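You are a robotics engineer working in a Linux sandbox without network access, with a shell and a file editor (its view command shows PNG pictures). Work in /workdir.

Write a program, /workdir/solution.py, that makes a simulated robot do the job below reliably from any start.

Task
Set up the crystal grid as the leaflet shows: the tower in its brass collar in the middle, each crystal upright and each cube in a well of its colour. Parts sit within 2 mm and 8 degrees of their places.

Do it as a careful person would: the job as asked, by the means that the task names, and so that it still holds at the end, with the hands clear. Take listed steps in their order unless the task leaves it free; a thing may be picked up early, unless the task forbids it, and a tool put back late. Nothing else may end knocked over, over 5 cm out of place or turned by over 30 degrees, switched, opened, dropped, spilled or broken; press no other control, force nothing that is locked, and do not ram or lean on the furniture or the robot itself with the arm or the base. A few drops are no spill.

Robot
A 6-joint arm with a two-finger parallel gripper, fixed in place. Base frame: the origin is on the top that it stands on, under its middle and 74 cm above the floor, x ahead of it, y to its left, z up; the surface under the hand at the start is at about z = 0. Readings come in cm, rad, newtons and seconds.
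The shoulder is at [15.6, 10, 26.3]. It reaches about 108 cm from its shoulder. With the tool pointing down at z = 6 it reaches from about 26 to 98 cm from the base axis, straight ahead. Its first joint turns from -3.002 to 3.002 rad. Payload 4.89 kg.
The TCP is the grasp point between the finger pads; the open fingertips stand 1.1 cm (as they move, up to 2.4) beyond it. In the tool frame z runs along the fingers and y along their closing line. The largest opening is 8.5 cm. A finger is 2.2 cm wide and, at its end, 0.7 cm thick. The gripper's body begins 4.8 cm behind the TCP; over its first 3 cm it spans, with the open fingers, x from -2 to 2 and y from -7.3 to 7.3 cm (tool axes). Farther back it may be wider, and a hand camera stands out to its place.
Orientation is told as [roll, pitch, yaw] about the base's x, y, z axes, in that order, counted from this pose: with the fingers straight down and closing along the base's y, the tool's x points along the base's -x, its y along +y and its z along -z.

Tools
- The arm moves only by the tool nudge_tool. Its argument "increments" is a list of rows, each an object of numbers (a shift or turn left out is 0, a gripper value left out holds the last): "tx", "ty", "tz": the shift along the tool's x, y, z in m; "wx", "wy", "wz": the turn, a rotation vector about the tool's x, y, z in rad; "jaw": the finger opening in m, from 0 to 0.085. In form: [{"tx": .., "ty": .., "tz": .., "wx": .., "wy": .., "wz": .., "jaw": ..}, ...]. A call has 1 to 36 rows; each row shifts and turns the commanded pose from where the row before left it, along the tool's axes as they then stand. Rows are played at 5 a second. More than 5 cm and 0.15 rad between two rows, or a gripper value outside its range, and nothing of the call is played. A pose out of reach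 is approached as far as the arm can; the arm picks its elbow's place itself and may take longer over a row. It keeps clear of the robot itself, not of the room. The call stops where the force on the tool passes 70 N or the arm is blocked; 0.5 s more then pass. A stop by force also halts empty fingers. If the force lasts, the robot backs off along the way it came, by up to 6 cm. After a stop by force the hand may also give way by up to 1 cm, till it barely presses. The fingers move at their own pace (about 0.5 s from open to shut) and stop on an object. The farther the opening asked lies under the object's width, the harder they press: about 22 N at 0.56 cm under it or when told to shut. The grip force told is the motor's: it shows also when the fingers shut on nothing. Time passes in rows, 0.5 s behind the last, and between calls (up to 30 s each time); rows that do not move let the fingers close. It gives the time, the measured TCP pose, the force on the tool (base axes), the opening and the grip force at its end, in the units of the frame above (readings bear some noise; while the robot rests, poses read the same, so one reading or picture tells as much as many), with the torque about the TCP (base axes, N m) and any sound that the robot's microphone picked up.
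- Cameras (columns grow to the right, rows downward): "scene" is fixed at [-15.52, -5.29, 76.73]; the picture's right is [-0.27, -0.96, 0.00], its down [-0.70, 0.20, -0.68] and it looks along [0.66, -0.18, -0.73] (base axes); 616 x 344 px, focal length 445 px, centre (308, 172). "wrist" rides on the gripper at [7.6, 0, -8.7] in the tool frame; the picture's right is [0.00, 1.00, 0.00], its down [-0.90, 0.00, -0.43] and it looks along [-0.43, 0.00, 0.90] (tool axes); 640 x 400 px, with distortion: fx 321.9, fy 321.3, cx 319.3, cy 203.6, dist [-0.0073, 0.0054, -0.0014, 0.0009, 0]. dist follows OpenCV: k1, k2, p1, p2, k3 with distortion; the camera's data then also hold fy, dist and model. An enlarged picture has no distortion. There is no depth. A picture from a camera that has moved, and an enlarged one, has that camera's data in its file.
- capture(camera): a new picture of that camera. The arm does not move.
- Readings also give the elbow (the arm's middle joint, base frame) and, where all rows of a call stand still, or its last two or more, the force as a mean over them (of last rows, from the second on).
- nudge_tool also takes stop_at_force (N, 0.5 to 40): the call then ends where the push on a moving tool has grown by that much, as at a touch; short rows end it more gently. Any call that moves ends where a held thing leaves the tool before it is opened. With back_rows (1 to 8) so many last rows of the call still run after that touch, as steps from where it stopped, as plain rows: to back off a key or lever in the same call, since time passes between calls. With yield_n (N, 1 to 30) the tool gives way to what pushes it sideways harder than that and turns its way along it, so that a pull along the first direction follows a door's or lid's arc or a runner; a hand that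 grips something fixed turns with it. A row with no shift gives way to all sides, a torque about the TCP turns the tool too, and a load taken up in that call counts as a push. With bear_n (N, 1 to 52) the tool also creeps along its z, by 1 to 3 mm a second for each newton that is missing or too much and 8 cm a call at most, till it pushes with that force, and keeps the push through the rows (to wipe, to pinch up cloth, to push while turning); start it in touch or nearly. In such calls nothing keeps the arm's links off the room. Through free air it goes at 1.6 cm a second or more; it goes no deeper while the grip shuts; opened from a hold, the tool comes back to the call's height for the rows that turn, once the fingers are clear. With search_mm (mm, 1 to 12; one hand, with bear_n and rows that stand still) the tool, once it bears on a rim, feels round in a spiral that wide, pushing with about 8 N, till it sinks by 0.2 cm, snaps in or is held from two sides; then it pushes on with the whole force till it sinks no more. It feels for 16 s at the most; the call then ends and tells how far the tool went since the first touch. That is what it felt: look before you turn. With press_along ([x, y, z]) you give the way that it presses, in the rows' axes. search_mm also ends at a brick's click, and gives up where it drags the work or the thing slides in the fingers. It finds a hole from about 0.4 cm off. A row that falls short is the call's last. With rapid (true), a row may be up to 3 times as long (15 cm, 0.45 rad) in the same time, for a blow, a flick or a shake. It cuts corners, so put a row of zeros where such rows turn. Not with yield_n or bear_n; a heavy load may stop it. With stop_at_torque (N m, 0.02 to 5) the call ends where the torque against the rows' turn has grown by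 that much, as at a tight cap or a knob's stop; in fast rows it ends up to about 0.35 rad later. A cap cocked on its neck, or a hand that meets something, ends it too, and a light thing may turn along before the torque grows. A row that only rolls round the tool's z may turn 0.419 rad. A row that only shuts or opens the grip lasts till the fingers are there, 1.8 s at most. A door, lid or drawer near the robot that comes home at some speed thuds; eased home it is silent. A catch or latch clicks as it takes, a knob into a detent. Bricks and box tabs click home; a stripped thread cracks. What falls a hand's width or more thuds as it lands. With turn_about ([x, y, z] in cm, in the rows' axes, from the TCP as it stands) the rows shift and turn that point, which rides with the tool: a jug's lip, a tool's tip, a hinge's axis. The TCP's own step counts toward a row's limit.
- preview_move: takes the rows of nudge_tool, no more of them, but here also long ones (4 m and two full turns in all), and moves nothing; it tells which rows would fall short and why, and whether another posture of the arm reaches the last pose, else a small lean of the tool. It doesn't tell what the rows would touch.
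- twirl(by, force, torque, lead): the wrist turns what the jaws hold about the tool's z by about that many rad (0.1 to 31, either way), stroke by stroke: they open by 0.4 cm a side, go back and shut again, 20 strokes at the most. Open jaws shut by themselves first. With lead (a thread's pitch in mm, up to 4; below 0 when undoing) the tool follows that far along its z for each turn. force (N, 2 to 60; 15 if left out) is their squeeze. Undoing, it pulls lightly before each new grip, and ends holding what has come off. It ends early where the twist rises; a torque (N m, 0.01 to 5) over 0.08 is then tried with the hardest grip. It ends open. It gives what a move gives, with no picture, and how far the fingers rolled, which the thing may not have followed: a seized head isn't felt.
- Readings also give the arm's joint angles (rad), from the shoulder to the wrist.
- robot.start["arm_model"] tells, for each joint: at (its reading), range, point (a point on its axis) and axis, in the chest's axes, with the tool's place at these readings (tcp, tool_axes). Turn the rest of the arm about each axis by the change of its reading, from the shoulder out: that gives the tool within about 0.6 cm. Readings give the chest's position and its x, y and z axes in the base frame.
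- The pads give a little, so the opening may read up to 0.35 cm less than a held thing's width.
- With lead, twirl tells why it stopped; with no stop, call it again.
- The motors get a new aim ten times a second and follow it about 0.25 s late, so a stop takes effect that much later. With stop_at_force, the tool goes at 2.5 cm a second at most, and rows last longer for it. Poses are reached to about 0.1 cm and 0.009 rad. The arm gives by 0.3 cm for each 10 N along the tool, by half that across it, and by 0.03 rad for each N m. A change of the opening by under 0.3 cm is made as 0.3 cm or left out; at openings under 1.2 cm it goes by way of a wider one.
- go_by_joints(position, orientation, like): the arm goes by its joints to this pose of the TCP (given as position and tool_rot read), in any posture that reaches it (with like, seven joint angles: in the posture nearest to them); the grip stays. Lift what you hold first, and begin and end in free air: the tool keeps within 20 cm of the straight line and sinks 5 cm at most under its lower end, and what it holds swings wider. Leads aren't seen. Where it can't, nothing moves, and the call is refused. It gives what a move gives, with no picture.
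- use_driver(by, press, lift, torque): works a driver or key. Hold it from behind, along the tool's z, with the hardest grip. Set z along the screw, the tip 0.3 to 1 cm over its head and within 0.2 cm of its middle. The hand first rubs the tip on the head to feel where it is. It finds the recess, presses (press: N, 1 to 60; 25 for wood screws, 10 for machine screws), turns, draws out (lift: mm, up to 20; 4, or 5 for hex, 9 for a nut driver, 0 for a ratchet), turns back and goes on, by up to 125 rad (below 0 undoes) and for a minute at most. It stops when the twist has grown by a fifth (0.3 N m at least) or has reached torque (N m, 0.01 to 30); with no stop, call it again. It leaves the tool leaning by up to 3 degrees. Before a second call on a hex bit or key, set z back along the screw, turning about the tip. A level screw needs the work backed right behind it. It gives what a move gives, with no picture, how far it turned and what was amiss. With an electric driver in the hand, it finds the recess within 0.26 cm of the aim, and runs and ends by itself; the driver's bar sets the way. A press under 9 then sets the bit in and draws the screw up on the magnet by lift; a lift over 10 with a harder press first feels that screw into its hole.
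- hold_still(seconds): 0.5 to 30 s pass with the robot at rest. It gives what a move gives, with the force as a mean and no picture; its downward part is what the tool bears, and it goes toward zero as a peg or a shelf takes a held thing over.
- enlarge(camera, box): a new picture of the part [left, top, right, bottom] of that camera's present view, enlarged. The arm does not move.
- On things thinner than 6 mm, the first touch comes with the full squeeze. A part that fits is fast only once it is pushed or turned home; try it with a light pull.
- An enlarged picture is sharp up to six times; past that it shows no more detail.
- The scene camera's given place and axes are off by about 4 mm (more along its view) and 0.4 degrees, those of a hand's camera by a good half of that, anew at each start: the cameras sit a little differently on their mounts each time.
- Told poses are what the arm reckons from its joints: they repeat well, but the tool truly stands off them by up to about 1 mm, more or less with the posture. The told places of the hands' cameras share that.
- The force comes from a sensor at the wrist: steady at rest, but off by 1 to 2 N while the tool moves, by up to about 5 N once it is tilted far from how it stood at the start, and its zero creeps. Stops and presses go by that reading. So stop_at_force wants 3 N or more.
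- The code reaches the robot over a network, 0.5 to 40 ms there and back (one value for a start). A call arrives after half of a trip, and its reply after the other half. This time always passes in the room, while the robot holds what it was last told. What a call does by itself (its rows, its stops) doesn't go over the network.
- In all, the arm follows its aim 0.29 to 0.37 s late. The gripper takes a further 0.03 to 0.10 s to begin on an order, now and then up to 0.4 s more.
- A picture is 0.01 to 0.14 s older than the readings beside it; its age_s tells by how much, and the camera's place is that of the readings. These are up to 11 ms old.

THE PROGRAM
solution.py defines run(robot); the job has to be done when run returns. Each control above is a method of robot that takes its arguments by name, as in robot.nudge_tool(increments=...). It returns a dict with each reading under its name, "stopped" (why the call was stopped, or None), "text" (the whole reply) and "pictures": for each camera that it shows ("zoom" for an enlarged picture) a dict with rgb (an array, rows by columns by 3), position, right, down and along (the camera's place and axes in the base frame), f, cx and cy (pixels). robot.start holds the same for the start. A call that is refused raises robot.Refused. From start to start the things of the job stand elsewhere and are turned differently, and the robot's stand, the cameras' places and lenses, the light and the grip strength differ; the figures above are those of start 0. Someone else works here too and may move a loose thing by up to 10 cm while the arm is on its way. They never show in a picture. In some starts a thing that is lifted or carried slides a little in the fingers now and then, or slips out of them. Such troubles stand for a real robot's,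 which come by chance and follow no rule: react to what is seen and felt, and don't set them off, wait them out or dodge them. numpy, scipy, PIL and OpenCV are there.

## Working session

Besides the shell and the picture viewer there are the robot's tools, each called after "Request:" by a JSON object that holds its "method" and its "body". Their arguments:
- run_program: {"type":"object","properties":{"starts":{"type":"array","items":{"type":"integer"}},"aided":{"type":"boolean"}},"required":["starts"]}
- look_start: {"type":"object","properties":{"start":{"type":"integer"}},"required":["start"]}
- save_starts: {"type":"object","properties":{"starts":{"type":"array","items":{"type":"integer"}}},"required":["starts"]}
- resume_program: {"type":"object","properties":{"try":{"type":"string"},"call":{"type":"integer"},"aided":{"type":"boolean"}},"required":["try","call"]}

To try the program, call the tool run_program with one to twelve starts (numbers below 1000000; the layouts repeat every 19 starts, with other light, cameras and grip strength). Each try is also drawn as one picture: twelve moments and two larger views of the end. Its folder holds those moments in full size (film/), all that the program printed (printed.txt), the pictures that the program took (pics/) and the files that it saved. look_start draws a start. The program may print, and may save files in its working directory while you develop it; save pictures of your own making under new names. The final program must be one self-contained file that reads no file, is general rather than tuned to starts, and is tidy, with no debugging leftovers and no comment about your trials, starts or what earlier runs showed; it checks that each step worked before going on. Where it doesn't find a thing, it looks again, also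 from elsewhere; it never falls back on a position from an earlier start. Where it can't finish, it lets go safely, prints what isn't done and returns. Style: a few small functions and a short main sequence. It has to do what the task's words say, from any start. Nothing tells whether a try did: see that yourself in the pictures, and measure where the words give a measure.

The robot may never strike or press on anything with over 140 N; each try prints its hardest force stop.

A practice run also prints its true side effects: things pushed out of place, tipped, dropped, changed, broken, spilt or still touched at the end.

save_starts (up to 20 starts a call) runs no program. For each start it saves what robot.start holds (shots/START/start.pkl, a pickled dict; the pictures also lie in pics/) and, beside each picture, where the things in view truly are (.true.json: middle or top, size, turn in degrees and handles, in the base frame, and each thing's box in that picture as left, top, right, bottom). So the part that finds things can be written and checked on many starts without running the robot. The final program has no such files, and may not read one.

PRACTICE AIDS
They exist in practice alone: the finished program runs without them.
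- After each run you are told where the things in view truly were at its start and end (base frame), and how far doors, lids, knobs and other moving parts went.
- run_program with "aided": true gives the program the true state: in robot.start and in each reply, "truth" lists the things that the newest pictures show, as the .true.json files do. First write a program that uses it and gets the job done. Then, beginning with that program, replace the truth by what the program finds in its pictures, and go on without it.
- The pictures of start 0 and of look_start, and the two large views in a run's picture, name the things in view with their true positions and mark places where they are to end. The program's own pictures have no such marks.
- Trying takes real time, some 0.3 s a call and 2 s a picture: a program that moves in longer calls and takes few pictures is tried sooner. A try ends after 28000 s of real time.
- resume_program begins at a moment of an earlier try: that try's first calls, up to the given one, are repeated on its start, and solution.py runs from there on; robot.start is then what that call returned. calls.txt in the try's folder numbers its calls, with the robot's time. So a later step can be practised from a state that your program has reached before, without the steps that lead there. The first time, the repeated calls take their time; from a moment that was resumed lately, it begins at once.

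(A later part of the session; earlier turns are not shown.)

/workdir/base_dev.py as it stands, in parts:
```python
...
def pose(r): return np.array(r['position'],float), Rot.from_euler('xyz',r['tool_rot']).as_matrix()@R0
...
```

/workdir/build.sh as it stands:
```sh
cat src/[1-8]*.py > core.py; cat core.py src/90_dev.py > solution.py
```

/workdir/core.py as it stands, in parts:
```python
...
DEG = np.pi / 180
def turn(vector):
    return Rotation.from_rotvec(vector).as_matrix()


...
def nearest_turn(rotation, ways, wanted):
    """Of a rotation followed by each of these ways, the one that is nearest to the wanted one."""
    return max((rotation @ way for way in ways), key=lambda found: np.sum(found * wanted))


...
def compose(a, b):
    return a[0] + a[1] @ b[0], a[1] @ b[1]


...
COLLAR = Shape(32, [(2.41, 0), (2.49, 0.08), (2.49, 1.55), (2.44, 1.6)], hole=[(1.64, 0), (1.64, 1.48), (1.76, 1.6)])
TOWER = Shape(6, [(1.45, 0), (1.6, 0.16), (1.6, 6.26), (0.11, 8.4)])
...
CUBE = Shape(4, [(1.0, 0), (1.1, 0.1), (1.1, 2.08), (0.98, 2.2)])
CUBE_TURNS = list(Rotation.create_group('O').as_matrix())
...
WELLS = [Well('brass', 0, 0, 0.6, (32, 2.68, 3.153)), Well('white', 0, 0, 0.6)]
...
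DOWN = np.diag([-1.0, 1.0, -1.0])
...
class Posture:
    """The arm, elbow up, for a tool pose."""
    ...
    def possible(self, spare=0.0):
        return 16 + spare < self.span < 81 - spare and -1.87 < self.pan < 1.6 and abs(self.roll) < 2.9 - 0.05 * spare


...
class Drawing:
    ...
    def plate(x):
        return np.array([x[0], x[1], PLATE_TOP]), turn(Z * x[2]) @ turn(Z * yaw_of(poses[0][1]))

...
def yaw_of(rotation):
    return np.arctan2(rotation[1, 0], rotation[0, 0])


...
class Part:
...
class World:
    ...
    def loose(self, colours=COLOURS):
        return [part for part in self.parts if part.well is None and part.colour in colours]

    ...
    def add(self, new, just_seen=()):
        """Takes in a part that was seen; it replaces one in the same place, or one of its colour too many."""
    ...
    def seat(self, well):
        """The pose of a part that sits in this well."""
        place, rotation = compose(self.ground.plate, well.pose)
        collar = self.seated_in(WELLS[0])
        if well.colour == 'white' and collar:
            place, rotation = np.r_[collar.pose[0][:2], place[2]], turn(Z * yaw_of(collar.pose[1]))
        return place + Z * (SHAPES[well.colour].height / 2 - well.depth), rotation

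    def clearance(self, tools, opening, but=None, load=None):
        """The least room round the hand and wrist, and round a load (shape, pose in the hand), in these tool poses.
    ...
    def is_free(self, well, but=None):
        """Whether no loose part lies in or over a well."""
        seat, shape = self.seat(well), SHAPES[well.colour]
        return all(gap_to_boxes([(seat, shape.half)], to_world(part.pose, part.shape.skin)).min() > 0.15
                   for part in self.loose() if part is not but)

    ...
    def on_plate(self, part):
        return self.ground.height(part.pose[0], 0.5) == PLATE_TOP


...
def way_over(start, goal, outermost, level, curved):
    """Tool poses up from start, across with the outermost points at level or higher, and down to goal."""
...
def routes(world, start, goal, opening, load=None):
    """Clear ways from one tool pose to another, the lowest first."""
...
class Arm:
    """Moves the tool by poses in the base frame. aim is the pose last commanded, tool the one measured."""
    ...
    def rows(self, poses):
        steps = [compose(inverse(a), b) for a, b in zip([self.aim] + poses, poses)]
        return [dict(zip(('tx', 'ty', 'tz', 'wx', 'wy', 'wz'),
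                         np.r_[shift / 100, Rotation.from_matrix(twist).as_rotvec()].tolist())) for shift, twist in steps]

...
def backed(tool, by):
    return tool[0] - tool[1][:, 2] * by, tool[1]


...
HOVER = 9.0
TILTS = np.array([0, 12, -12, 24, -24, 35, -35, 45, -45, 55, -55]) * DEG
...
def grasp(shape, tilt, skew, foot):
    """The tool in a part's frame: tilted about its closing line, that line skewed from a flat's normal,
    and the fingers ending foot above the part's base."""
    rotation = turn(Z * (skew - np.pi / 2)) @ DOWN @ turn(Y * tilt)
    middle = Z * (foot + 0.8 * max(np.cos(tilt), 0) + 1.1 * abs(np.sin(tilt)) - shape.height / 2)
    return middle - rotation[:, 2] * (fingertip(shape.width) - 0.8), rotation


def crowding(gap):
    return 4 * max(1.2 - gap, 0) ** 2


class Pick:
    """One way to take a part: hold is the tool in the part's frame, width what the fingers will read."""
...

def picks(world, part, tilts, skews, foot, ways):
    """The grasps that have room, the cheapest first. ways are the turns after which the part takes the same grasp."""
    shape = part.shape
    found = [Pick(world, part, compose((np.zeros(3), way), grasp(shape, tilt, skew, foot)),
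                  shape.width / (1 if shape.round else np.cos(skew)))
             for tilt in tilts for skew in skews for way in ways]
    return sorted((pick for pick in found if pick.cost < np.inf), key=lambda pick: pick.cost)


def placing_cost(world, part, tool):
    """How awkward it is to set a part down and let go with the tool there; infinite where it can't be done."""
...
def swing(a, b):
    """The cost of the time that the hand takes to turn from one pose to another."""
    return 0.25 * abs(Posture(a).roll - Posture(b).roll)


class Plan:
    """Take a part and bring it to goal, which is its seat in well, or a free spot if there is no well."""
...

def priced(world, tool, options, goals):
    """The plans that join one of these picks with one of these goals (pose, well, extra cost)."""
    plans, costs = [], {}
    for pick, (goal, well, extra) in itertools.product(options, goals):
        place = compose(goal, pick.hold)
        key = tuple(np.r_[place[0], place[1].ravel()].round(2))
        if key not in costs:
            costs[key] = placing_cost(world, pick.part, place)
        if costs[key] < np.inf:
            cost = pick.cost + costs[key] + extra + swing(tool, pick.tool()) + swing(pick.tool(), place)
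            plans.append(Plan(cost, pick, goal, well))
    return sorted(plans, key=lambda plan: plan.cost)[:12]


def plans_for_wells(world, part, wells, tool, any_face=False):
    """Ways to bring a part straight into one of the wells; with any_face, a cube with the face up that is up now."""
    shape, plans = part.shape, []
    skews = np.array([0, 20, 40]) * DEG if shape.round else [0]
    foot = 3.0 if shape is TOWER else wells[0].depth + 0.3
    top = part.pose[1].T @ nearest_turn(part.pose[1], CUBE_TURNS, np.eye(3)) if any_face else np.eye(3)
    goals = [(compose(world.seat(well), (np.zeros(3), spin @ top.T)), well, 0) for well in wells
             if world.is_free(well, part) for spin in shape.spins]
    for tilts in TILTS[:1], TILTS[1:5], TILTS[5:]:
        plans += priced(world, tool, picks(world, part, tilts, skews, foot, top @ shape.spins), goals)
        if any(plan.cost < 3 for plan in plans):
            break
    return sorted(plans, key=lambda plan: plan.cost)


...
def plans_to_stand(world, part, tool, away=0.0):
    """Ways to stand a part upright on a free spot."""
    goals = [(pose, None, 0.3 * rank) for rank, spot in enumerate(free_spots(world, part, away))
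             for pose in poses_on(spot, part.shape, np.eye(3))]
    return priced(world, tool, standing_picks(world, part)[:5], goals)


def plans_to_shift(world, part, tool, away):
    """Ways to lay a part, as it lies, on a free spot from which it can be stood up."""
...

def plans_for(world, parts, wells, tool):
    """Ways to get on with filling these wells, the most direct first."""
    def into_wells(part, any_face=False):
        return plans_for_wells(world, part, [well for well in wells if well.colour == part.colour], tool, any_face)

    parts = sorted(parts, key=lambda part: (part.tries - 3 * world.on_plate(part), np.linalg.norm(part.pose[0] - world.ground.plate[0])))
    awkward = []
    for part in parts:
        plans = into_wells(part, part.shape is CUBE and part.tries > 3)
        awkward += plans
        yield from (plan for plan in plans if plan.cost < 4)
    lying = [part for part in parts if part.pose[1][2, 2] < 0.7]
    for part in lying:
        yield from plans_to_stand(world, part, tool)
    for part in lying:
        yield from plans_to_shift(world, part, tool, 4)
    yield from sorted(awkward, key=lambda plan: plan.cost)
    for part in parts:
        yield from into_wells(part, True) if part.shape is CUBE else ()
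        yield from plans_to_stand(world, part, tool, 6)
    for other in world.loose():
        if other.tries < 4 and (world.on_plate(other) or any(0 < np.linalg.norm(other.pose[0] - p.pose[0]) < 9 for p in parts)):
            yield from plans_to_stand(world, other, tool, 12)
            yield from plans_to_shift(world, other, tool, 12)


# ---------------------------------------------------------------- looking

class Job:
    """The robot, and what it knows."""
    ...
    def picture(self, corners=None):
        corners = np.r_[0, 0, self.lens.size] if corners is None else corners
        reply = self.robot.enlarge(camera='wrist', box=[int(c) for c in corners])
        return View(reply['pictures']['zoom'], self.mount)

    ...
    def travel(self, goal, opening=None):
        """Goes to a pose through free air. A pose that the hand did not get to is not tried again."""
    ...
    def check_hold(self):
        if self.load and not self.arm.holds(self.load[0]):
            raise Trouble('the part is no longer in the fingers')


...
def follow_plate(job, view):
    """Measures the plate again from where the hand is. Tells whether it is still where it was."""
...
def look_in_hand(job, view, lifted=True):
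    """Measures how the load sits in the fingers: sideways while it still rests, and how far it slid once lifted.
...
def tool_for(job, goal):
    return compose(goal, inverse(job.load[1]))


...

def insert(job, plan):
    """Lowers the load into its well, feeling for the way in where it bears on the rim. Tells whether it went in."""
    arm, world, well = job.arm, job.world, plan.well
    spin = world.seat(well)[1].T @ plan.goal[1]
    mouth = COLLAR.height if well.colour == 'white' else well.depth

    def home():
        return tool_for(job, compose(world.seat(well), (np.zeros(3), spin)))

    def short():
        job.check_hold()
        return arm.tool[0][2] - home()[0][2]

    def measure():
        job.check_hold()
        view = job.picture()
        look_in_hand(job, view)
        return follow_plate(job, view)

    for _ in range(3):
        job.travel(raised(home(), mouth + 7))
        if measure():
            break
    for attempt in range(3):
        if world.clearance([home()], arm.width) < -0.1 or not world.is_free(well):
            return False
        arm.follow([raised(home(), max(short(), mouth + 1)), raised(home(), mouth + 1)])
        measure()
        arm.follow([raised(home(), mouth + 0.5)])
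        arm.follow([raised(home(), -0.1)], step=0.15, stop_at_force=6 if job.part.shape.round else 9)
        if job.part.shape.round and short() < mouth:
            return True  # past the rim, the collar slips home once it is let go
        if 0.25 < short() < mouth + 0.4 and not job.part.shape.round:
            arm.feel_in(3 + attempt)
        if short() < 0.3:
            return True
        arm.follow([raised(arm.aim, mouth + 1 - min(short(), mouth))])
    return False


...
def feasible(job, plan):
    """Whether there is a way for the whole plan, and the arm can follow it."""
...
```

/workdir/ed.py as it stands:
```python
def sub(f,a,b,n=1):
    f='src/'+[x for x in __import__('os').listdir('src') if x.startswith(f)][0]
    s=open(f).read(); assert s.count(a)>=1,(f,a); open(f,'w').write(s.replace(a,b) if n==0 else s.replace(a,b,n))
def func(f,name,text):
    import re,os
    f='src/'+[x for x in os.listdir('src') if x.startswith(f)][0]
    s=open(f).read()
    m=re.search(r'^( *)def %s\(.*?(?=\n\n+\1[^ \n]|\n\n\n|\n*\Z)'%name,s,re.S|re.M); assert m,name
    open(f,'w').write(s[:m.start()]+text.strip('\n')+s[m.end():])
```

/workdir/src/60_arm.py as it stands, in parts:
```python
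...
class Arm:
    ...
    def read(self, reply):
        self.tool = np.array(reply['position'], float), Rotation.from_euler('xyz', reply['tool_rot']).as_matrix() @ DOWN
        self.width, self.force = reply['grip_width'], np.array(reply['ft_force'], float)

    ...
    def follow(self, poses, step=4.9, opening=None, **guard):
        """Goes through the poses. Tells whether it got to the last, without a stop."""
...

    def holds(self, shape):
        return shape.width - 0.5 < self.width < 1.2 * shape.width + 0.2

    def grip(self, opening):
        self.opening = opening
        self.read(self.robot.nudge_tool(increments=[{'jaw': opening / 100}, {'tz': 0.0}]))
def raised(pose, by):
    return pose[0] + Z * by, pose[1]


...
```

```bash
cd /workdir && cp core.py solution.py && cat >> solution.py <<'EOF'

np.set_printoptions(precision=2, suppress=True, linewidth=200)
def run(robot):
    arm = Arm(robot)
    W = World((np.array([43.5, -39, 2.7]), turn(Z * np.pi)))
    red = Part('red', (np.array([9.52, -34.03, 2.0]), turn(Z * 26 * DEG))); W.parts = [red]
    print(robot.start['joint angles'])
    n = 0
    for pick in picks(W, red, TILTS[:5], [0], 1.0, CUBE.spins):
        tool = pick.tool(); P = Posture(tool)
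        way = next(routes(W, arm.aim, backed(tool, HOVER), 3.8), None)
        if way is None: print('no route'); continue
        r = robot.preview_move(increments=arm.rows(way[::-2][::-1] + [tool]))
        print('%.1f' % pick.cost, 'yaw %.0f' % (yaw_of(tool[1]) / DEG), tool[1][:, 2], 'pan %.2f roll %.2f span %.1f' % (P.pan, P.roll, P.span), len(way[::-2]) + 1, r['text'][:330 if n < 3 else 120].replace('\n', ' '))
        n += 1
EOF
```

```text
(no output)
```

Request:
{"method": "resume_program", "body": {"try": "014_start8", "call": 33}}

```text
start 8: the program ran to its end; ended at 25 s after 8 calls; force stops 0; side effects: none; picture: runs/015_start8/film.png
truly, at the start (base frame, cm): brass collar middle [18.5, -43.1, 1.7], turned 134.0 degrees; white quartz tower middle [72.5, -42.0, 5.1], turned -180.0 degrees; purple crystal point middle [25.4, -31.4, 3.4], turned 95.0 degrees; pink crystal point middle [18.0, -35.5, 3.4], turned -163.0 degrees; purple crystal point middle [70.3, -33.1, 3.4], turned 160.0 degrees; pink crystal point middle [63.2, -41.8, 3.4], turned -9.0 degrees; purple crystal point middle [72.4, -22.9, 1.0], turned -172.0 degrees; pink crystal point middle [9.0, -39.4, 3.4], turned -177.0 degrees; red stone cube middle [9.6, -34.0, 2.0], turned 26.0 degrees; orange stone cube middle [60.4, -26.8, 2.0], turned 85.0 degrees; yellow stone cube middle [78.8, -37.9, 2.0], turned 25.0 degrees; green stone cube middle [77.3, -30.3, 2.0], turned 23.0 degrees; teal stone cube middle [22.7, -26.6, 2.0], turned -116.0 degrees; blue stone cube middle [14.6, -26.1, 2.0], turned -169.0 degrees; crystal grid plate middle [43.5, -39.0, 1.8], turned -180.0 degrees; crystal grid board middle [43.5, -39.0, 0.5], turned -180.0 degrees
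truly, at the end (base frame, cm): brass collar middle [18.5, -43.1, 1.7], turned 134.0 degrees; white quartz tower middle [72.5, -42.0, 5.1], turned -180.0 degrees; purple crystal point middle [25.4, -31.4, 3.4], turned 95.0 degrees; pink crystal point middle [18.0, -35.5, 3.4], turned -163.0 degrees; pink crystal point middle [63.2, -41.8, 3.4], turned -9.0 degrees; pink crystal point middle [9.0, -39.4, 3.4], turned -177.0 degrees; red stone cube middle [9.6, -34.0, 2.0], turned 26.0 degrees; teal stone cube middle [22.7, -26.6, 2.0], turned -116.0 degrees; blue stone cube middle [14.6, -26.1, 2.0], turned -169.0 degrees; crystal grid plate middle [43.5, -39.0, 1.8], turned -180.0 degrees; crystal grid board middle [43.5, -39.0, 0.5], turned -180.0 degrees; crystal grid leaflet middle [43.5, -63.0, 13.3], turned -180.0 degrees
[-1.592, 0.202, 0.0, 2.271, 2.473, 1.571, 1.833]
0.5 yaw 116 [-0.09  0.19 -0.98] pan -1.77 roll -0.64 span 27.3 11 every row is in reach
0.5 yaw -154 [-0.19 -0.09 -0.98] pan -1.73 roll -2.20 span 20.0 16 every row is in reach
0.5 yaw -64 [-0.09  0.19 -0.98] pan -1.77 roll 2.50 span 27.3 6 every row is in reach
0.5 yaw 26 [-0.19 -0.09 -0.98] pan -1.73 roll 0.94 span 20.0 5 every row is in reach
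1.0 yaw 116 [-0.18  0.37 -0.91] pan -1.69 roll -0.54 span 33.0 11 every row is in reach
1.0 yaw -154 [-0.37 -0.18 -0.91] pan -1.59 roll -2.08 span 19.5 16 every row is in reach
1.0 yaw -64 [-0.18  0.37 -0.91] pan -1.69 roll 2.61 span 33.0 6 every row is in reach
1.0 yaw 26 [-0.37 -0.18 -0.91] pan -1.59 roll 1.06 span 19.5 6 every row is in reach
```

```bash
cd /workdir && cp core.py solution.py && cat >> solution.py <<'EOF'

np.set_printoptions(precision=2, suppress=True, linewidth=200)
def run(robot):
    job = Job(robot); arm = job.arm
    W = job.world = World((np.array([43.5, -39, 2.7]), turn(Z * np.pi)))
    red = Part('red', (np.array([9.52, -34.03, 2.0]), turn(Z * 26 * DEG))); W.parts = [red]
    for well in WELLS:
        if well.colour != 'red':
            p = Part(well.colour, W.seat(well)); p.well = well; W.parts.append(p)
    def cf(poses):
        stride = len(poses) // 36 + 1
        poses = poses[::-stride][::-1]
        try: t = robot.preview_move(increments=arm.rows(poses))['text']
        except robot.Refused as e: t = 'REFUSED ' + str(e)
        print(len(poses), t[:400].replace('\n', ' '))
        if 'every' not in t and cf.n < 2:
            cf.n += 1
            for i, p in enumerate(poses): P = Posture(p); print('  ', i + 1, p[0], 'pan %.2f roll %.2f span %.1f' % (P.pan, P.roll, P.span))
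    cf.n = 1
    arm.can_follow = cf
    for plan in list(plans_for(W, [red], [WELLS[8]], arm.aim))[:6]:
        feasible(job, plan)
EOF
```

```text
(no output)
```

Request:
{"method": "resume_program", "body": {"try": "014_start8", "call": 33}}

```text
start 8: the program crashed; ended at 25 s after 0 calls; force stops 0; side effects: none; picture: runs/016_start8/film.png
truly, at the start (base frame, cm): brass collar middle [18.5, -43.1, 1.7], turned 134.0 degrees; white quartz tower middle [72.5, -42.0, 5.1], turned -180.0 degrees; purple crystal point middle [25.4, -31.4, 3.4], turned 95.0 degrees; pink crystal point middle [18.0, -35.5, 3.4], turned -163.0 degrees; purple crystal point middle [70.3, -33.1, 3.4], turned 160.0 degrees; pink crystal point middle [63.2, -41.8, 3.4], turned -9.0 degrees; purple crystal point middle [72.4, -22.9, 1.0], turned -172.0 degrees; pink crystal point middle [9.0, -39.4, 3.4], turned -177.0 degrees; red stone cube middle [9.6, -34.0, 2.0], turned 26.0 degrees; orange stone cube middle [60.4, -26.8, 2.0], turned 85.0 degrees; yellow stone cube middle [78.8, -37.9, 2.0], turned 25.0 degrees; green stone cube middle [77.3, -30.3, 2.0], turned 23.0 degrees; teal stone cube middle [22.7, -26.6, 2.0], turned -116.0 degrees; blue stone cube middle [14.6, -26.1, 2.0], turned -169.0 degrees; crystal grid plate middle [43.5, -39.0, 1.8], turned -180.0 degrees; crystal grid board middle [43.5, -39.0, 0.5], turned -180.0 degrees
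truly, at the end (base frame, cm): brass collar middle [18.5, -43.1, 1.7], turned 134.0 degrees; white quartz tower middle [72.5, -42.0, 5.1], turned -180.0 degrees; purple crystal point middle [25.4, -31.4, 3.4], turned 95.0 degrees; pink crystal point middle [18.0, -35.5, 3.4], turned -163.0 degrees; pink crystal point middle [63.2, -41.8, 3.4], turned -9.0 degrees; pink crystal point middle [9.0, -39.4, 3.4], turned -177.0 degrees; red stone cube middle [9.6, -34.0, 2.0], turned 26.0 degrees; teal stone cube middle [22.7, -26.6, 2.0], turned -116.0 degrees; blue stone cube middle [14.6, -26.1, 2.0], turned -169.0 degrees; crystal grid plate middle [43.5, -39.0, 1.8], turned -180.0 degrees; crystal grid board middle [43.5, -39.0, 0.5], turned -180.0 degrees; crystal grid leaflet middle [43.5, -63.0, 13.3], turned -180.0 degrees
Traceback (most recent call last):
  File "solution.py", line 1578, in run
    job = Job(robot); arm = job.arm
  File "solution.py", line 1123, in __init__
    self.lens = View(robot.start['pictures']['wrist'])
                     ~~~~~~~~~~~~~~~~~~~~~~~^^^^^^^^^
KeyError: 'wrist'
```

```bash
cd /workdir && sed -i "s/    job = Job(robot); arm = job.arm/    job = Job.__new__(Job); arm = job.arm = Arm(robot)/" solution.py
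```

```text
(no output)
```

Request:
{"method": "resume_program", "body": {"try": "014_start8", "call": 33}}

```text
start 8: the program ran to its end; ended at 25 s after 6 calls; force stops 0; side effects: none; picture: runs/017_start8/film.png
truly, at the start (base frame, cm): brass collar middle [18.5, -43.1, 1.7], turned 134.0 degrees; white quartz tower middle [72.5, -42.0, 5.1], turned -180.0 degrees; purple crystal point middle [25.4, -31.4, 3.4], turned 95.0 degrees; pink crystal point middle [18.0, -35.5, 3.4], turned -163.0 degrees; purple crystal point middle [70.3, -33.1, 3.4], turned 160.0 degrees; pink crystal point middle [63.2, -41.8, 3.4], turned -9.0 degrees; purple crystal point middle [72.4, -22.9, 1.0], turned -172.0 degrees; pink crystal point middle [9.0, -39.4, 3.4], turned -177.0 degrees; red stone cube middle [9.6, -34.0, 2.0], turned 26.0 degrees; orange stone cube middle [60.4, -26.8, 2.0], turned 85.0 degrees; yellow stone cube middle [78.8, -37.9, 2.0], turned 25.0 degrees; green stone cube middle [77.3, -30.3, 2.0], turned 23.0 degrees; teal stone cube middle [22.7, -26.6, 2.0], turned -116.0 degrees; blue stone cube middle [14.6, -26.1, 2.0], turned -169.0 degrees; crystal grid plate middle [43.5, -39.0, 1.8], turned -180.0 degrees; crystal grid board middle [43.5, -39.0, 0.5], turned -180.0 degrees
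truly, at the end (base frame, cm): brass collar middle [18.5, -43.1, 1.7], turned 134.0 degrees; white quartz tower middle [72.5, -42.0, 5.1], turned -180.0 degrees; purple crystal point middle [25.4, -31.4, 3.4], turned 95.0 degrees; pink crystal point middle [18.0, -35.5, 3.4], turned -163.0 degrees; pink crystal point middle [63.2, -41.8, 3.4], turned -9.0 degrees; pink crystal point middle [9.0, -39.4, 3.4], turned -177.0 degrees; red stone cube middle [9.6, -34.0, 2.0], turned 26.0 degrees; teal stone cube middle [22.7, -26.6, 2.0], turned -116.0 degrees; blue stone cube middle [14.6, -26.1, 2.0], turned -169.0 degrees; crystal grid plate middle [43.5, -39.0, 1.8], turned -180.0 degrees; crystal grid board middle [43.5, -39.0, 0.5], turned -180.0 degrees; crystal grid leaflet middle [43.5, -63.0, 13.3], turned -180.0 degrees
8 every row is in reach
9 every row is in reach
12 every row is in reach
12 every row is in reach
12 every row is in reach
14 every row is in reach
```

```bash
cd /workdir && grep -n -E "preview no|PLAN" runs/014_start8/log.txt | cut -c1-200 | uniq -c -f3 | tail -22; sed -n '400,406p;445,452p' runs/014_start8/calls.txt;  grep -c "preview no" runs/014*/log.txt
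```

```text
     12 203: 295.1    preview no [ 34.96 -43.83  14.43]
      1 215: 295.1 PLAN yellow [ 78.8  -37.87   2.01] y25 t0 well [ 52.1 -43.8   3.2] cost 0.2/0.0 pick [ 78.8  -37.87   4.29] y-155 t0 place [ 52.11 -43.84   5.43] y150 t0 open 3.8000000000000003
     12 223: 310.4    preview no [ 34.96 -43.83  14.43]
      1 235: 310.4 PLAN yellow [ 75.77 -31.84   2.  ] y30 t0 well [ 52.1 -43.8   3.2] cost 0.2/0.0 pick [ 75.77 -31.84   4.28] y-150 t0 place [ 52.11 -43.84   5.43] y150 t0 open 3.8000000000000003
     12 248: 331.6    preview no [ 35.   -43.88  14.4 ]
      1 260: 331.6 PLAN orange [ 60.46 -26.77   2.02] y85 t90 top[0.1 1.  0. ] SPOT [ 59.5 -21.    1.1] cost 4.9/2.9 pick [ 60.62 -25.     3.39] y-95 t55 top[-0.1 -0.8 -0.6] place [ 59.52 -22.34   2.88] y-90 
      1 264: 340.1 PLAN orange [ 60.39 -26.73   2.  ] y85 t0 well [ 43.6 -48.8   3.1] cost 0.3/0.0 pick [ 60.39 -26.72   4.28] y-95 t0 place [ 43.57 -48.83   5.4 ] y-90 t0 open 3.8000000000000003
     36 280: 369.4    preview no [ 34.91 -43.85  14.41]
      4 316: 369.4    preview no [ 15.5  -34.92  12.58]
      1 320: 369.4    preview no [ 11.5  -40.91  12.58]
      2 321: 369.4    preview no [ 15.5  -34.92  12.58]
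      2 323: 369.4    preview no [ 11.5  -40.91  12.58]
      3 325: 369.4    preview no [ 15.5  -34.92  12.58]
     36 356: 383.3    preview no [ 34.93 -43.93  14.44]
      5 392: 383.3    preview no [ 15.5  -34.92  12.58]
      1 397: 383.3    preview no [ 11.5  -40.91  12.58]
      4 398: 383.3    preview no [ 15.5  -34.92  12.58]
      2 402: 383.3    preview no [ 11.5  -40.91  12.58]
     36 432: 399.2    preview no [ 34.92 -43.88  14.42]
      9 468: 399.2    preview no [ 15.5  -34.92  12.58]
      2 477: 399.2    preview no [ 11.5  -40.91  12.58]
      1 479: 399.2    preview no [ 15.5  -34.92  12.58]
400 369.4 s enlarge
401 369.5 s enlarge
402 369.8 s preview_move
403 369.8 s preview_move
404 369.8 s preview_move
405 369.9 s preview_move
406 369.9 s preview_move
445 372.4 s preview_move
446 372.4 s preview_move
447 372.5 s preview_move
448 372.5 s preview_move
449 372.5 s preview_move
450 372.6 s preview_move
451 374.1 s nudge_tool
452 374.1 s enlarge
runs/014_start10/log.txt:0
runs/014_start11/log.txt:0
runs/014_start12/log.txt:0
runs/014_start13/log.txt:0
runs/014_start14/log.txt:0
runs/014_start15/log.txt:0
runs/014_start16/log.txt:21
runs/014_start18/log.txt:1
runs/014_start6/log.txt:0
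runs/014_start7/log.txt:0
runs/014_start8/log.txt:192
runs/014_start9/log.txt:12
```

```bash
cd /workdir && sed -n '394,399p' runs/014_start8/calls.txt; sed -i "s/    cf.n = 1/    cf.n = 1; print(robot.start['joint angles'], arm.tool[0])/" solution.py
```

```text
394 355.8 s nudge_tool
395 358.3 s nudge_tool
396 365.8 s nudge_tool
397 367.0 s nudge_tool
398 368.3 s nudge_tool
399 369.4 s nudge_tool
```

Request:
{"method": "resume_program", "body": {"try": "014_start8", "call": 399}}

```text
start 8: the program ran to its end; ended at 370 s after 6 calls; force stops 0; side effects: none; picture: runs/018_start8/film.png
truly, at the start (base frame, cm): brass collar middle [18.5, -43.1, 1.7], turned 134.0 degrees; white quartz tower middle [72.5, -42.0, 5.1], turned -180.0 degrees; purple crystal point middle [25.4, -31.4, 3.4], turned 95.0 degrees; pink crystal point middle [18.0, -35.5, 3.4], turned -163.0 degrees; purple crystal point middle [70.3, -33.1, 3.4], turned 160.0 degrees; pink crystal point middle [63.2, -41.8, 3.4], turned -9.0 degrees; purple crystal point middle [72.4, -22.9, 1.0], turned -172.0 degrees; pink crystal point middle [9.0, -39.4, 3.4], turned -177.0 degrees; red stone cube middle [9.6, -34.0, 2.0], turned 26.0 degrees; orange stone cube middle [60.4, -26.8, 2.0], turned 85.0 degrees; yellow stone cube middle [78.8, -37.9, 2.0], turned 25.0 degrees; green stone cube middle [77.3, -30.3, 2.0], turned 23.0 degrees; teal stone cube middle [22.7, -26.6, 2.0], turned -116.0 degrees; blue stone cube middle [14.6, -26.1, 2.0], turned -169.0 degrees; crystal grid plate middle [43.5, -39.0, 1.8], turned -180.0 degrees; crystal grid board middle [43.5, -39.0, 0.5], turned -180.0 degrees
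truly, at the end (base frame, cm): brass collar middle [43.5, -39.0, 2.9], turned -180.0 degrees; white quartz tower middle [43.5, -39.1, 6.3], turned 180.0 degrees; purple crystal point middle [46.5, -33.8, 4.3], turned 120.0 degrees; pink crystal point middle [40.5, -44.2, 4.3], turned -120.0 degrees; purple crystal point middle [37.5, -39.0, 4.3], turned 119.0 degrees; pink crystal point middle [49.5, -39.0, 4.3], turned 1.0 degrees; purple crystal point middle [46.5, -44.2, 4.3], turned 121.0 degrees; pink crystal point middle [40.5, -33.8, 4.3], turned -119.0 degrees; red stone cube middle [9.6, -34.0, 2.0], turned 26.0 degrees; orange stone cube middle [43.5, -48.9, 3.1], turned 90.0 degrees; yellow stone cube middle [52.1, -43.9, 3.1], turned -30.0 degrees; green stone cube middle [52.1, -34.0, 3.1], turned 30.0 degrees; teal stone cube middle [43.5, -29.1, 3.1], turned -90.0 degrees; blue stone cube middle [34.9, -34.1, 3.1], turned -120.0 degrees; crystal grid leaflet middle [43.5, -63.0, 13.3], turned -180.0 degrees; crystal grid plate middle [43.5, -39.0, 1.8], turned -180.0 degrees
[-1.141, 0.483, 0.0, 1.796, 2.292, 1.56, -2.709] [ 43.29 -48.74  14.37]
9 every row is in reach
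13 every row is in reach
13 every row is in reach
12 every row is in reach
14 every row is in reach
18 every row is in reach
```

```bash
cd /workdir && for s in 9 16 18; do grep -A1 "preview no" runs/014_start$s/log.txt | cut -c1-220 | uniq -c -f1| head -8; done; cp core.py solution.py && cat >> solution.py <<'EOF'

np.set_printoptions(precision=2, suppress=True, linewidth=200)
def run(robot):
    arm = Arm(robot)
    seen = set()
    for x, y, yaw in [(9.5, -34, 26), (9.5, -34, -64), (9.5, -34, 116), (8, -34, 26), (11, -34, 26), (9.5, -36, 26), (9.5, -38, 26), (9.5, -42, 26), (5, -42, 26), (12, -30, 26), (15, -27, 26), (18, -24, 26), (20, -18, 26), (24, -12, 26), (26, 0, 26), (22, 20, 26), (5, 30, 116), (0, 35, 116), (-5, 42, 116)]:
        tool = np.array([x, y, 4.28]), turn(Z * yaw * DEG) @ DOWN; P = Posture(tool)
        way = way_over(arm.aim, backed(tool, 9), np.zeros((1, 3)), 14, True)
        t = robot.preview_move(increments=arm.rows(way[::-2][::-1] + [tool]))['text']
        print(x, y, yaw, 'pan %.2f roll %.2f span %.1f' % (P.pan, P.roll, P.span), len(way[::-2]) + 1, t[:420 if len(seen) < 2 else 150].replace('\n', ' '))
        seen.add(t)
EOF
```

```text
      1  397.0    preview no [ 33.8  -26.39   8.63]
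      1  397.0    preview no [ 37.52 -24.64   8.63]
      1  397.0    preview no [ 36.26 -17.54   8.63]
      1  397.0    preview no [ 39.58 -20.86   8.63]
      1  397.0    preview no [ 31.74 -34.44   8.63]
      1  397.0    preview no [ 40.84 -27.96   8.63]
      1  397.0    preview no [ 23.89 -29.91   8.63]
      1  397.0    preview no [ 34.25 -34.8    8.63]
      1   13.1    preview no [10.17 38.06 27.76]
      1   28.7   look_at [16. 32.  1.] True [10.2  38.11 27.74] y135 t12 top[ 0.1 -0.1 -1. ]
      1 --
      4   28.7    preview no [ 8.87 28.13 27.76]
      4   28.7    preview no [10.17 26.42 27.76]
      4   28.7    preview no [11.88 25.11 27.76]
      4   28.7    preview no [ 8.05 30.11 27.76]
      4   28.7    preview no [13.86 24.29 27.76]
      1   14.2    preview no [52.49  6.79 27.76]
      1   23.5   look_at [48. -0.  1.] True [52.58  6.84 27.83] y60 t12 top[-0.1 -0.2 -1. ]
```

Request:
{"method": "resume_program", "body": {"try": "014_start8", "call": 399}}

```text
start 8: the program ran to its end; ended at 370 s after 19 calls; force stops 0; side effects: none; picture: runs/019_start8/film.png
truly, at the start (base frame, cm): brass collar middle [18.5, -43.1, 1.7], turned 134.0 degrees; white quartz tower middle [72.5, -42.0, 5.1], turned -180.0 degrees; purple crystal point middle [25.4, -31.4, 3.4], turned 95.0 degrees; pink crystal point middle [18.0, -35.5, 3.4], turned -163.0 degrees; purple crystal point middle [70.3, -33.1, 3.4], turned 160.0 degrees; pink crystal point middle [63.2, -41.8, 3.4], turned -9.0 degrees; purple crystal point middle [72.4, -22.9, 1.0], turned -172.0 degrees; pink crystal point middle [9.0, -39.4, 3.4], turned -177.0 degrees; red stone cube middle [9.6, -34.0, 2.0], turned 26.0 degrees; orange stone cube middle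 [60.4, -26.8, 2.0], turned 85.0 degrees; yellow stone cube middle [78.8, -37.9, 2.0], turned 25.0 degrees; green stone cube middle [77.3, -30.3, 2.0], turned 23.0 degrees; teal stone cube middle [22.7, -26.6, 2.0], turned -116.0 degrees; blue stone cube middle [14.6, -26.1, 2.0], turned -169.0 degrees; crystal grid plate middle [43.5, -39.0, 1.8], turned -180.0 degrees; crystal grid board middle [43.5, -39.0, 0.5], turned -180.0 degrees
truly, at the end (base frame, cm): brass collar middle [43.5, -39.0, 2.9], turned -180.0 degrees; white quartz tower middle [43.5, -39.1, 6.3], turned 180.0 degrees; purple crystal point middle [46.5, -33.8, 4.3], turned 120.0 degrees; pink crystal point middle [40.5, -44.2, 4.3], turned -120.0 degrees; purple crystal point middle [37.5, -39.0, 4.3], turned 119.0 degrees; pink crystal point middle [49.5, -39.0, 4.3], turned 1.0 degrees; purple crystal point middle [46.5, -44.2, 4.3], turned 121.0 degrees; pink crystal point middle [40.5, -33.8, 4.3], turned -119.0 degrees; red stone cube middle [9.6, -34.0, 2.0], turned 26.0 degrees; orange stone cube middle [43.5, -48.9, 3.1], turned 90.0 degrees; yellow stone cube middle [52.1, -43.9, 3.1], turned -30.0 degrees; green stone cube middle [52.1, -34.0, 3.1], turned 30.0 degrees; teal stone cube middle [43.5, -29.1, 3.1], turned -90.0 degrees; blue stone cube middle [34.9, -34.1, 3.1], turned -120.0 degrees; crystal grid leaflet middle [43.5, -63.0, 13.3], turned -180.0 degrees; crystal grid plate middle [43.5, -39.0, 1.8], turned -180.0 degrees
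re reaches the last pose from here; it does with the tool turned by [-0.122, 0.227, 0.0] rad about the base axes)
9.5 -34 116 pan -1.87 roll 2.39 span 21.6 23 would fall short: row 23 (row 23: the arm would meet the robot's body; short by 8.7 cm and 0.0 rad; another posture of the arm reaches the last pose)
8 -34 26 pan -1.92 roll -2.37 span 21.4 7 would fall short: row 6, 7 (row 6: the arm would meet the robot's body; short by 2.2 cm and 0.087 rad; no clear posture reaches the last pose from her
11 -34 26 pan -1.83 roll -2.28 span 21.8 6 every row is in reach
9.5 -36 26 pan -1.85 roll -2.31 span 23.7 7 would fall short: row 7 (row 7: the arm would meet the robot's body; short by 8.9 cm and 0.0 rad; another posture of the arm reaches the last pose)
9.5 -38 26 pan -1.84 roll -2.29 span 25.8 6 every row is in reach
9.5 -42 26 pan -1.81 roll -2.27 span 30.0 6 every row is in reach
5 -42 26 pan -1.92 roll -2.37 span 29.9 7 would fall short: row 7 (row 7: the arm would meet the robot's body; short by 1.3 cm and 0.0 rad; no clear posture reaches the last pose from here; it
12 -30 26 pan -1.83 roll -2.28 span 17.6 7 every row is in reach
15 -27 26 pan -1.74 roll -2.19 span 15.3 6 would fall short: row 6 (row 6: the arm would meet the robot's body; short by 2.0 cm and 0.0 rad; no clear posture reaches the last pose from here; it
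18 -24 26 pan -1.63 roll -2.08 span 13.4 6 would fall short: row 6 (row 6: the arm would meet the robot's body; short by 4.8 cm and 0.0 rad; no clear posture reaches the last pose from here; it
20 -18 26 pan -1.54 roll -1.99 span 8.7 7 would fall short: row 6, 7 (row 6: the arm would meet the robot's body; short by 1.5 cm and 0.07 rad; another posture of the arm reaches the last pose
24 -12 26 pan -1.26 roll -1.71 span 7.3 7 would fall short: row 6, 7 (row 6: the arm would meet the robot's body; short by 2.5 cm and 0.105 rad; another posture of the arm reaches the last pos
26 0 26 pan -0.73 roll -1.19 span 5.3 8 would fall short: row 6, 7, 8 (row 6: the arm would meet the robot's body; short by 2.5 cm and 0.087 rad; another posture of the arm reaches the last 
22 20 26 pan 0.35 roll -0.11 span 12.0 10 would fall short: row 10 (row 10: the arm would meet the robot's body; short by 7.6 cm and 0.0 rad; no clear posture reaches the last pose from here; 
5 30 116 pan 1.14 roll -0.88 span 17.0 12 every row is in reach
0 35 116 pan 1.35 roll -0.67 span 23.0 13 every row is in reach
-5 42 116 pan 1.51 roll -0.51 span 31.4 14 every row is in reach
```

```bash
cd /workdir && python - <<'EOF'
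from ed import *
sub('10',"-1.87 < self.pan","-1.82 < self.pan")
func('70','priced','''
def priced(world, tool, options, goals):
    """The cheapest few plans that join each of these picks with one of these goals (pose, well, extra cost)."""
    plans, costs = [], {}
    for pick in options:
        found = []
        for goal, well, extra in goals:
            place = compose(goal, pick.hold)
            key = tuple(np.r_[place[0], place[1].ravel()].round(2))
            if key not in costs:
                costs[key] = placing_cost(world, pick.part, place)
            if costs[key] < np.inf:
                cost = pick.cost + costs[key] + extra + swing(tool, pick.tool()) + swing(pick.tool(), place)
                found.append(Plan(cost, pick, goal, well))
        plans += cheapest(found)[:4]
    return cheapest(plans)[:20]
''')
sub('70','''def crowding(gap):''','''def cheapest(options):
    return sorted((option for option in options if option.cost < np.inf), key=lambda option: option.cost)


def crowding(gap):''')
func('70','picks','''
def picks(world, part, tilts, skews, foot, ways):
    """The grasps that have room, the cheapest first. ways are the turns after which the part takes the same grasp."""
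    shape = part.shape
    return cheapest(Pick(world, part, compose((np.zeros(3), way), grasp(shape, tilt, skew, foot)),
                         shape.width / (1 if shape.round else np.cos(skew)))
                    for tilt in tilts for skew in skews for way in ways)
''')
func('70','plans_for_wells','''
def plans_for_wells(world, part, wells, tool, tilts, any_face):
    """Ways to bring a part straight into a well of its colour; with any_face, a cube with the face up that is up now."""
    shape, wells = part.shape, [well for well in wells if well.colour == part.colour]
    skews = np.array([0, 20, 40]) * DEG if shape.round else [0]
    foot = 3.0 if shape is TOWER else wells[0].depth + 0.3
    top = part.pose[1].T @ nearest_turn(part.pose[1], CUBE_TURNS, np.eye(3)) if any_face else np.eye(3)
    goals = [(compose(world.seat(well), (np.zeros(3), spin @ top.T)), well, 0) for well in wells
             if world.is_free(well, part) for spin in shape.spins]
    return priced(world, tool, picks(world, part, tilts, skews, foot, top @ shape.spins), goals)
''')
func('70','plans_for','''
def plans_for(world, parts, wells, tool):
    """Ways to get on with filling these wells, the most direct first."""
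    middle = world.ground.plate[0]
    parts = sorted(parts, key=lambda part: (part.tries - 3 * world.on_plate(part), np.linalg.norm(part.pose[0] - middle)))
    awkward = []
    for part in parts:
        plans = []
        for tilts, limit in (TILTS[:1], 3), (TILTS[1:5], 3), (TILTS[5:], 4):
            plans = cheapest(plans + plans_for_wells(world, part, wells, tool, tilts, part.shape is CUBE and part.tries > 4))
            yield from (plan for plan in plans if plan.cost < limit)
            plans = [plan for plan in plans if plan.cost >= limit]
        awkward += plans
    lying = [part for part in parts if part.pose[1][2, 2] < 0.7]
    for part in lying:
        yield from plans_to_stand(world, part, tool)
    for part in lying:
        yield from plans_to_shift(world, part, tool, 4)
    yield from cheapest(awkward)
    for part in parts:
        yield from plans_for_wells(world, part, wells, tool, TILTS, True) if part.shape is CUBE else ()
        yield from plans_to_stand(world, part, tool, 6)
    for other in world.loose():
        if other.tries < 4 and (world.on_plate(other) or any(0 < np.linalg.norm(other.pose[0] - p.pose[0]) < 9 for p in parts)):
            yield from plans_to_stand(world, other, tool, 12)
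            yield from plans_to_shift(world, other, tool, 12)
''')
func('80','insert','''
def insert(job, plan):
    """Lowers the load into its well. Tells whether it is past the rim, from where it slips home once let go."""
    arm, world, well = job.arm, job.world, plan.well
    spin = world.seat(well)[1].T @ plan.goal[1]
    mouth = COLLAR.height if well.colour == 'white' else well.depth

    def home():
        return tool_for(job, compose(world.seat(well), (np.zeros(3), spin)))

    def measure():
        job.check_hold()
        view = job.picture()
        look_in_hand(job, view)
        return follow_plate(job, view)

    for _ in range(3):
        job.travel(raised(home(), mouth + 7))
        if measure():
            break
    for _ in range(3):
        if world.clearance([home()], arm.width) < -0.1 or not world.is_free(well):
            return False
        arm.follow([raised(home(), max(arm.aim[0][2] - home()[0][2], mouth + 1)), raised(home(), mouth + 1)])
        measure()
        arm.follow([raised(home(), mouth + 0.5)])
        arm.follow([raised(home(), -0.1)], step=0.15, stop_at_force=7)
        job.check_hold()
        if arm.tool[0][2] - home()[0][2] < mouth - 0.08:
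            return True
        arm.follow([raised(arm.aim, 1)])
    return False
''')
func('60','feel_in','')
s=open('src/60_arm.py').read().replace('\n\n\n\n    def holds','\n\n    def holds').replace('\n\n\n    def holds','\n\n    def holds'); open('src/60_arm.py','w').write(s)
s=open('src/90_dev.py').read()
s='\n'.join(l for l in s.split('\n') if 'feel_in' not in l); open('src/90_dev.py','w').write(s)
EOF
sed -n 45,72p src/60_arm.py; sh build.sh; time python t_plan.py; cat t_flip.py
```

```text
            self.aim, poses, stopped = poses[:36][-1], poses[36:], bool(reply['stopped'])
        if not stopped and self.is_off(0.2):
            self.rest()
        if stopped or self.is_off(0.8):
            self.aim = self.tool
            return False
        if not guard:
            drift = Rotation.from_matrix(self.aim[1].T @ self.tool[1]).as_rotvec()
            self.aim = self.aim[0] + 0.5 * (self.tool[0] - self.aim[0]), self.aim[1] @ turn(0.3 * drift)
        return True

    def is_off(self, by):
        return np.linalg.norm(self.tool[0] - self.aim[0]) + 5 * angle_between(self.tool[1], self.aim[1]) > by

    def rest(self):
        self.read(self.robot.hold_still(seconds=0.5))

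    def feel_in(self, search_mm):
        """Bears down on a rim and feels round till what the fingers hold sinks in."""
        self.read(self.robot.nudge_tool(increments=[{'tz': 0.0}] * 10, bear_n=8, search_mm=search_mm,
                                        press_along=(-self.aim[1][2]).tolist()))
        self.aim = self.tool

    def holds(self, shape):
        return shape.width - 0.5 < self.width < 1.2 * shape.width + 0.2

    def grip(self, opening):
        self.opening = opening
start11 2s ['purple SPOT 4.9 t35/55', 'green 2.6 t11/24', 'red SPOT 4.0 t12/12', 'red SPOT 4.9 t35/55']
start2 3s ['white SPOT 1.9 t0/0', 'white SPOT 4.1 t55/35', 'red SPOT 4.0 t12/12', 'red SPOT 5.2 t35/55']
start6 4s ['purple 2.9 t12/12', 'pink 2.8 t12/12', 'teal 2.9 t24/24', 'orange SPOT 2.8 t0/0', 'orange SPOT 4.7 t35/55', 'blue SPOT 2.5 t0/0', 'blue SPOT 5.0 t35/55', 'yellow SPOT 2.4 t0/0', 'yellow SPOT 4.5 t45/45']
start0 1s []
start1 2s ['pink SPOT 2.5 t0/0', 'pink SPOT 4.7 t35/55']
start10 2s ['pink SPOT 2.1 t0/0', 'pink SPOT 5.5 t35/55']
start12 1s ['blue SPOT 2.6 t23/35']
start14 2s ['purple SPOT 2.6 t0/0', 'purple SPOT 5.4 t35/55']
start17 2s ['red SPOT 2.8 t0/0', 'red SPOT 5.5 t35/55', 'green SPOT 2.6 t0/0', 'green SPOT 5.2 t35/55']
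start4 1s []
start5 2s ['purple SPOT 4.7 t55/35', 'pink SPOT 4.5 t20/20', 'pink SPOT 4.8 t35/55', 'teal 3.3 t20/35']
start8 1s ['purple SPOT 4.6 t55/35']
from dv import *
C=pickle.load(open('calib.pkl','rb')); R={'near':[],'far':[]}
for f,(m,P) in C.items():
    L=pickle.load(open(f,'rb')); G=Ground(P)
    for e in L:
        if e['tag'] not in('near','far') or 'cube' not in e['target']['name']: continue
        t=e['target']; v=View(e['pic'],m)
        p,ev,sh=fit_loose_part(CUBE,v,v.project(np.array(t['centre'])),G)
        Rr=p[1]
        if t['tilt']<60:
            if Rr[2,2]<0: Rr=Rr@turn(X*np.pi)
        else:
            loc=to_local(P,p[0]); out=P[1]@(X*np.sign(loc[0]) if abs(loc[0])-36>abs(loc[1])-13 else Y*np.sign(loc[1]))
            if Rr[:,2]@out<0: Rr=Rr@turn(X*np.pi)
        ts=np.array([Rr,Rr@turn(X*np.pi)]); ps=np.array([p[0],p[0]])
        ps,ts=fit_outline(CUBE.outline,v,ps,ts,(0.08,0.07,0.06,0.06,0.06),(1,1,1,.1,.1,.1))
        D=Drawing(CUBE.outline,v,ps,ts).match(0.07); sc=[(D.support(tol)*D.length).sum(1)@[1,-1] for tol in(0.007,0.01,0.015)]
        R[e['tag']].append(sc)
        if t['tilt']>0 or sc[1]<0.3: print(f[9:-8],e['tag'],t['name'],t['tilt'],np.array(sc),(Rr[:,2]@out).round(2) if t['tilt']>60 else '')
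for k,r in R.items(): print(k,np.mean(r,0),np.std(r,0),(np.array(r)<0).sum(0),len(r))Traceback (most recent call last):
  File "<stdin>", line 2, in <module>
  File "/workdir/ed.py", line 3, in sub
    s=open(f).read(); assert s.count(a)>=1,(f,a); open(f,'w').write(s.replace(a,b) if n==0 else s.replace(a,b,n))
                             ^^^^^^^^^^^^^
AssertionError: ('src/10_kit.py', '-1.87 < self.pan')

real	0m38.024s
user	0m39.651s
sys	0m0.256s
```

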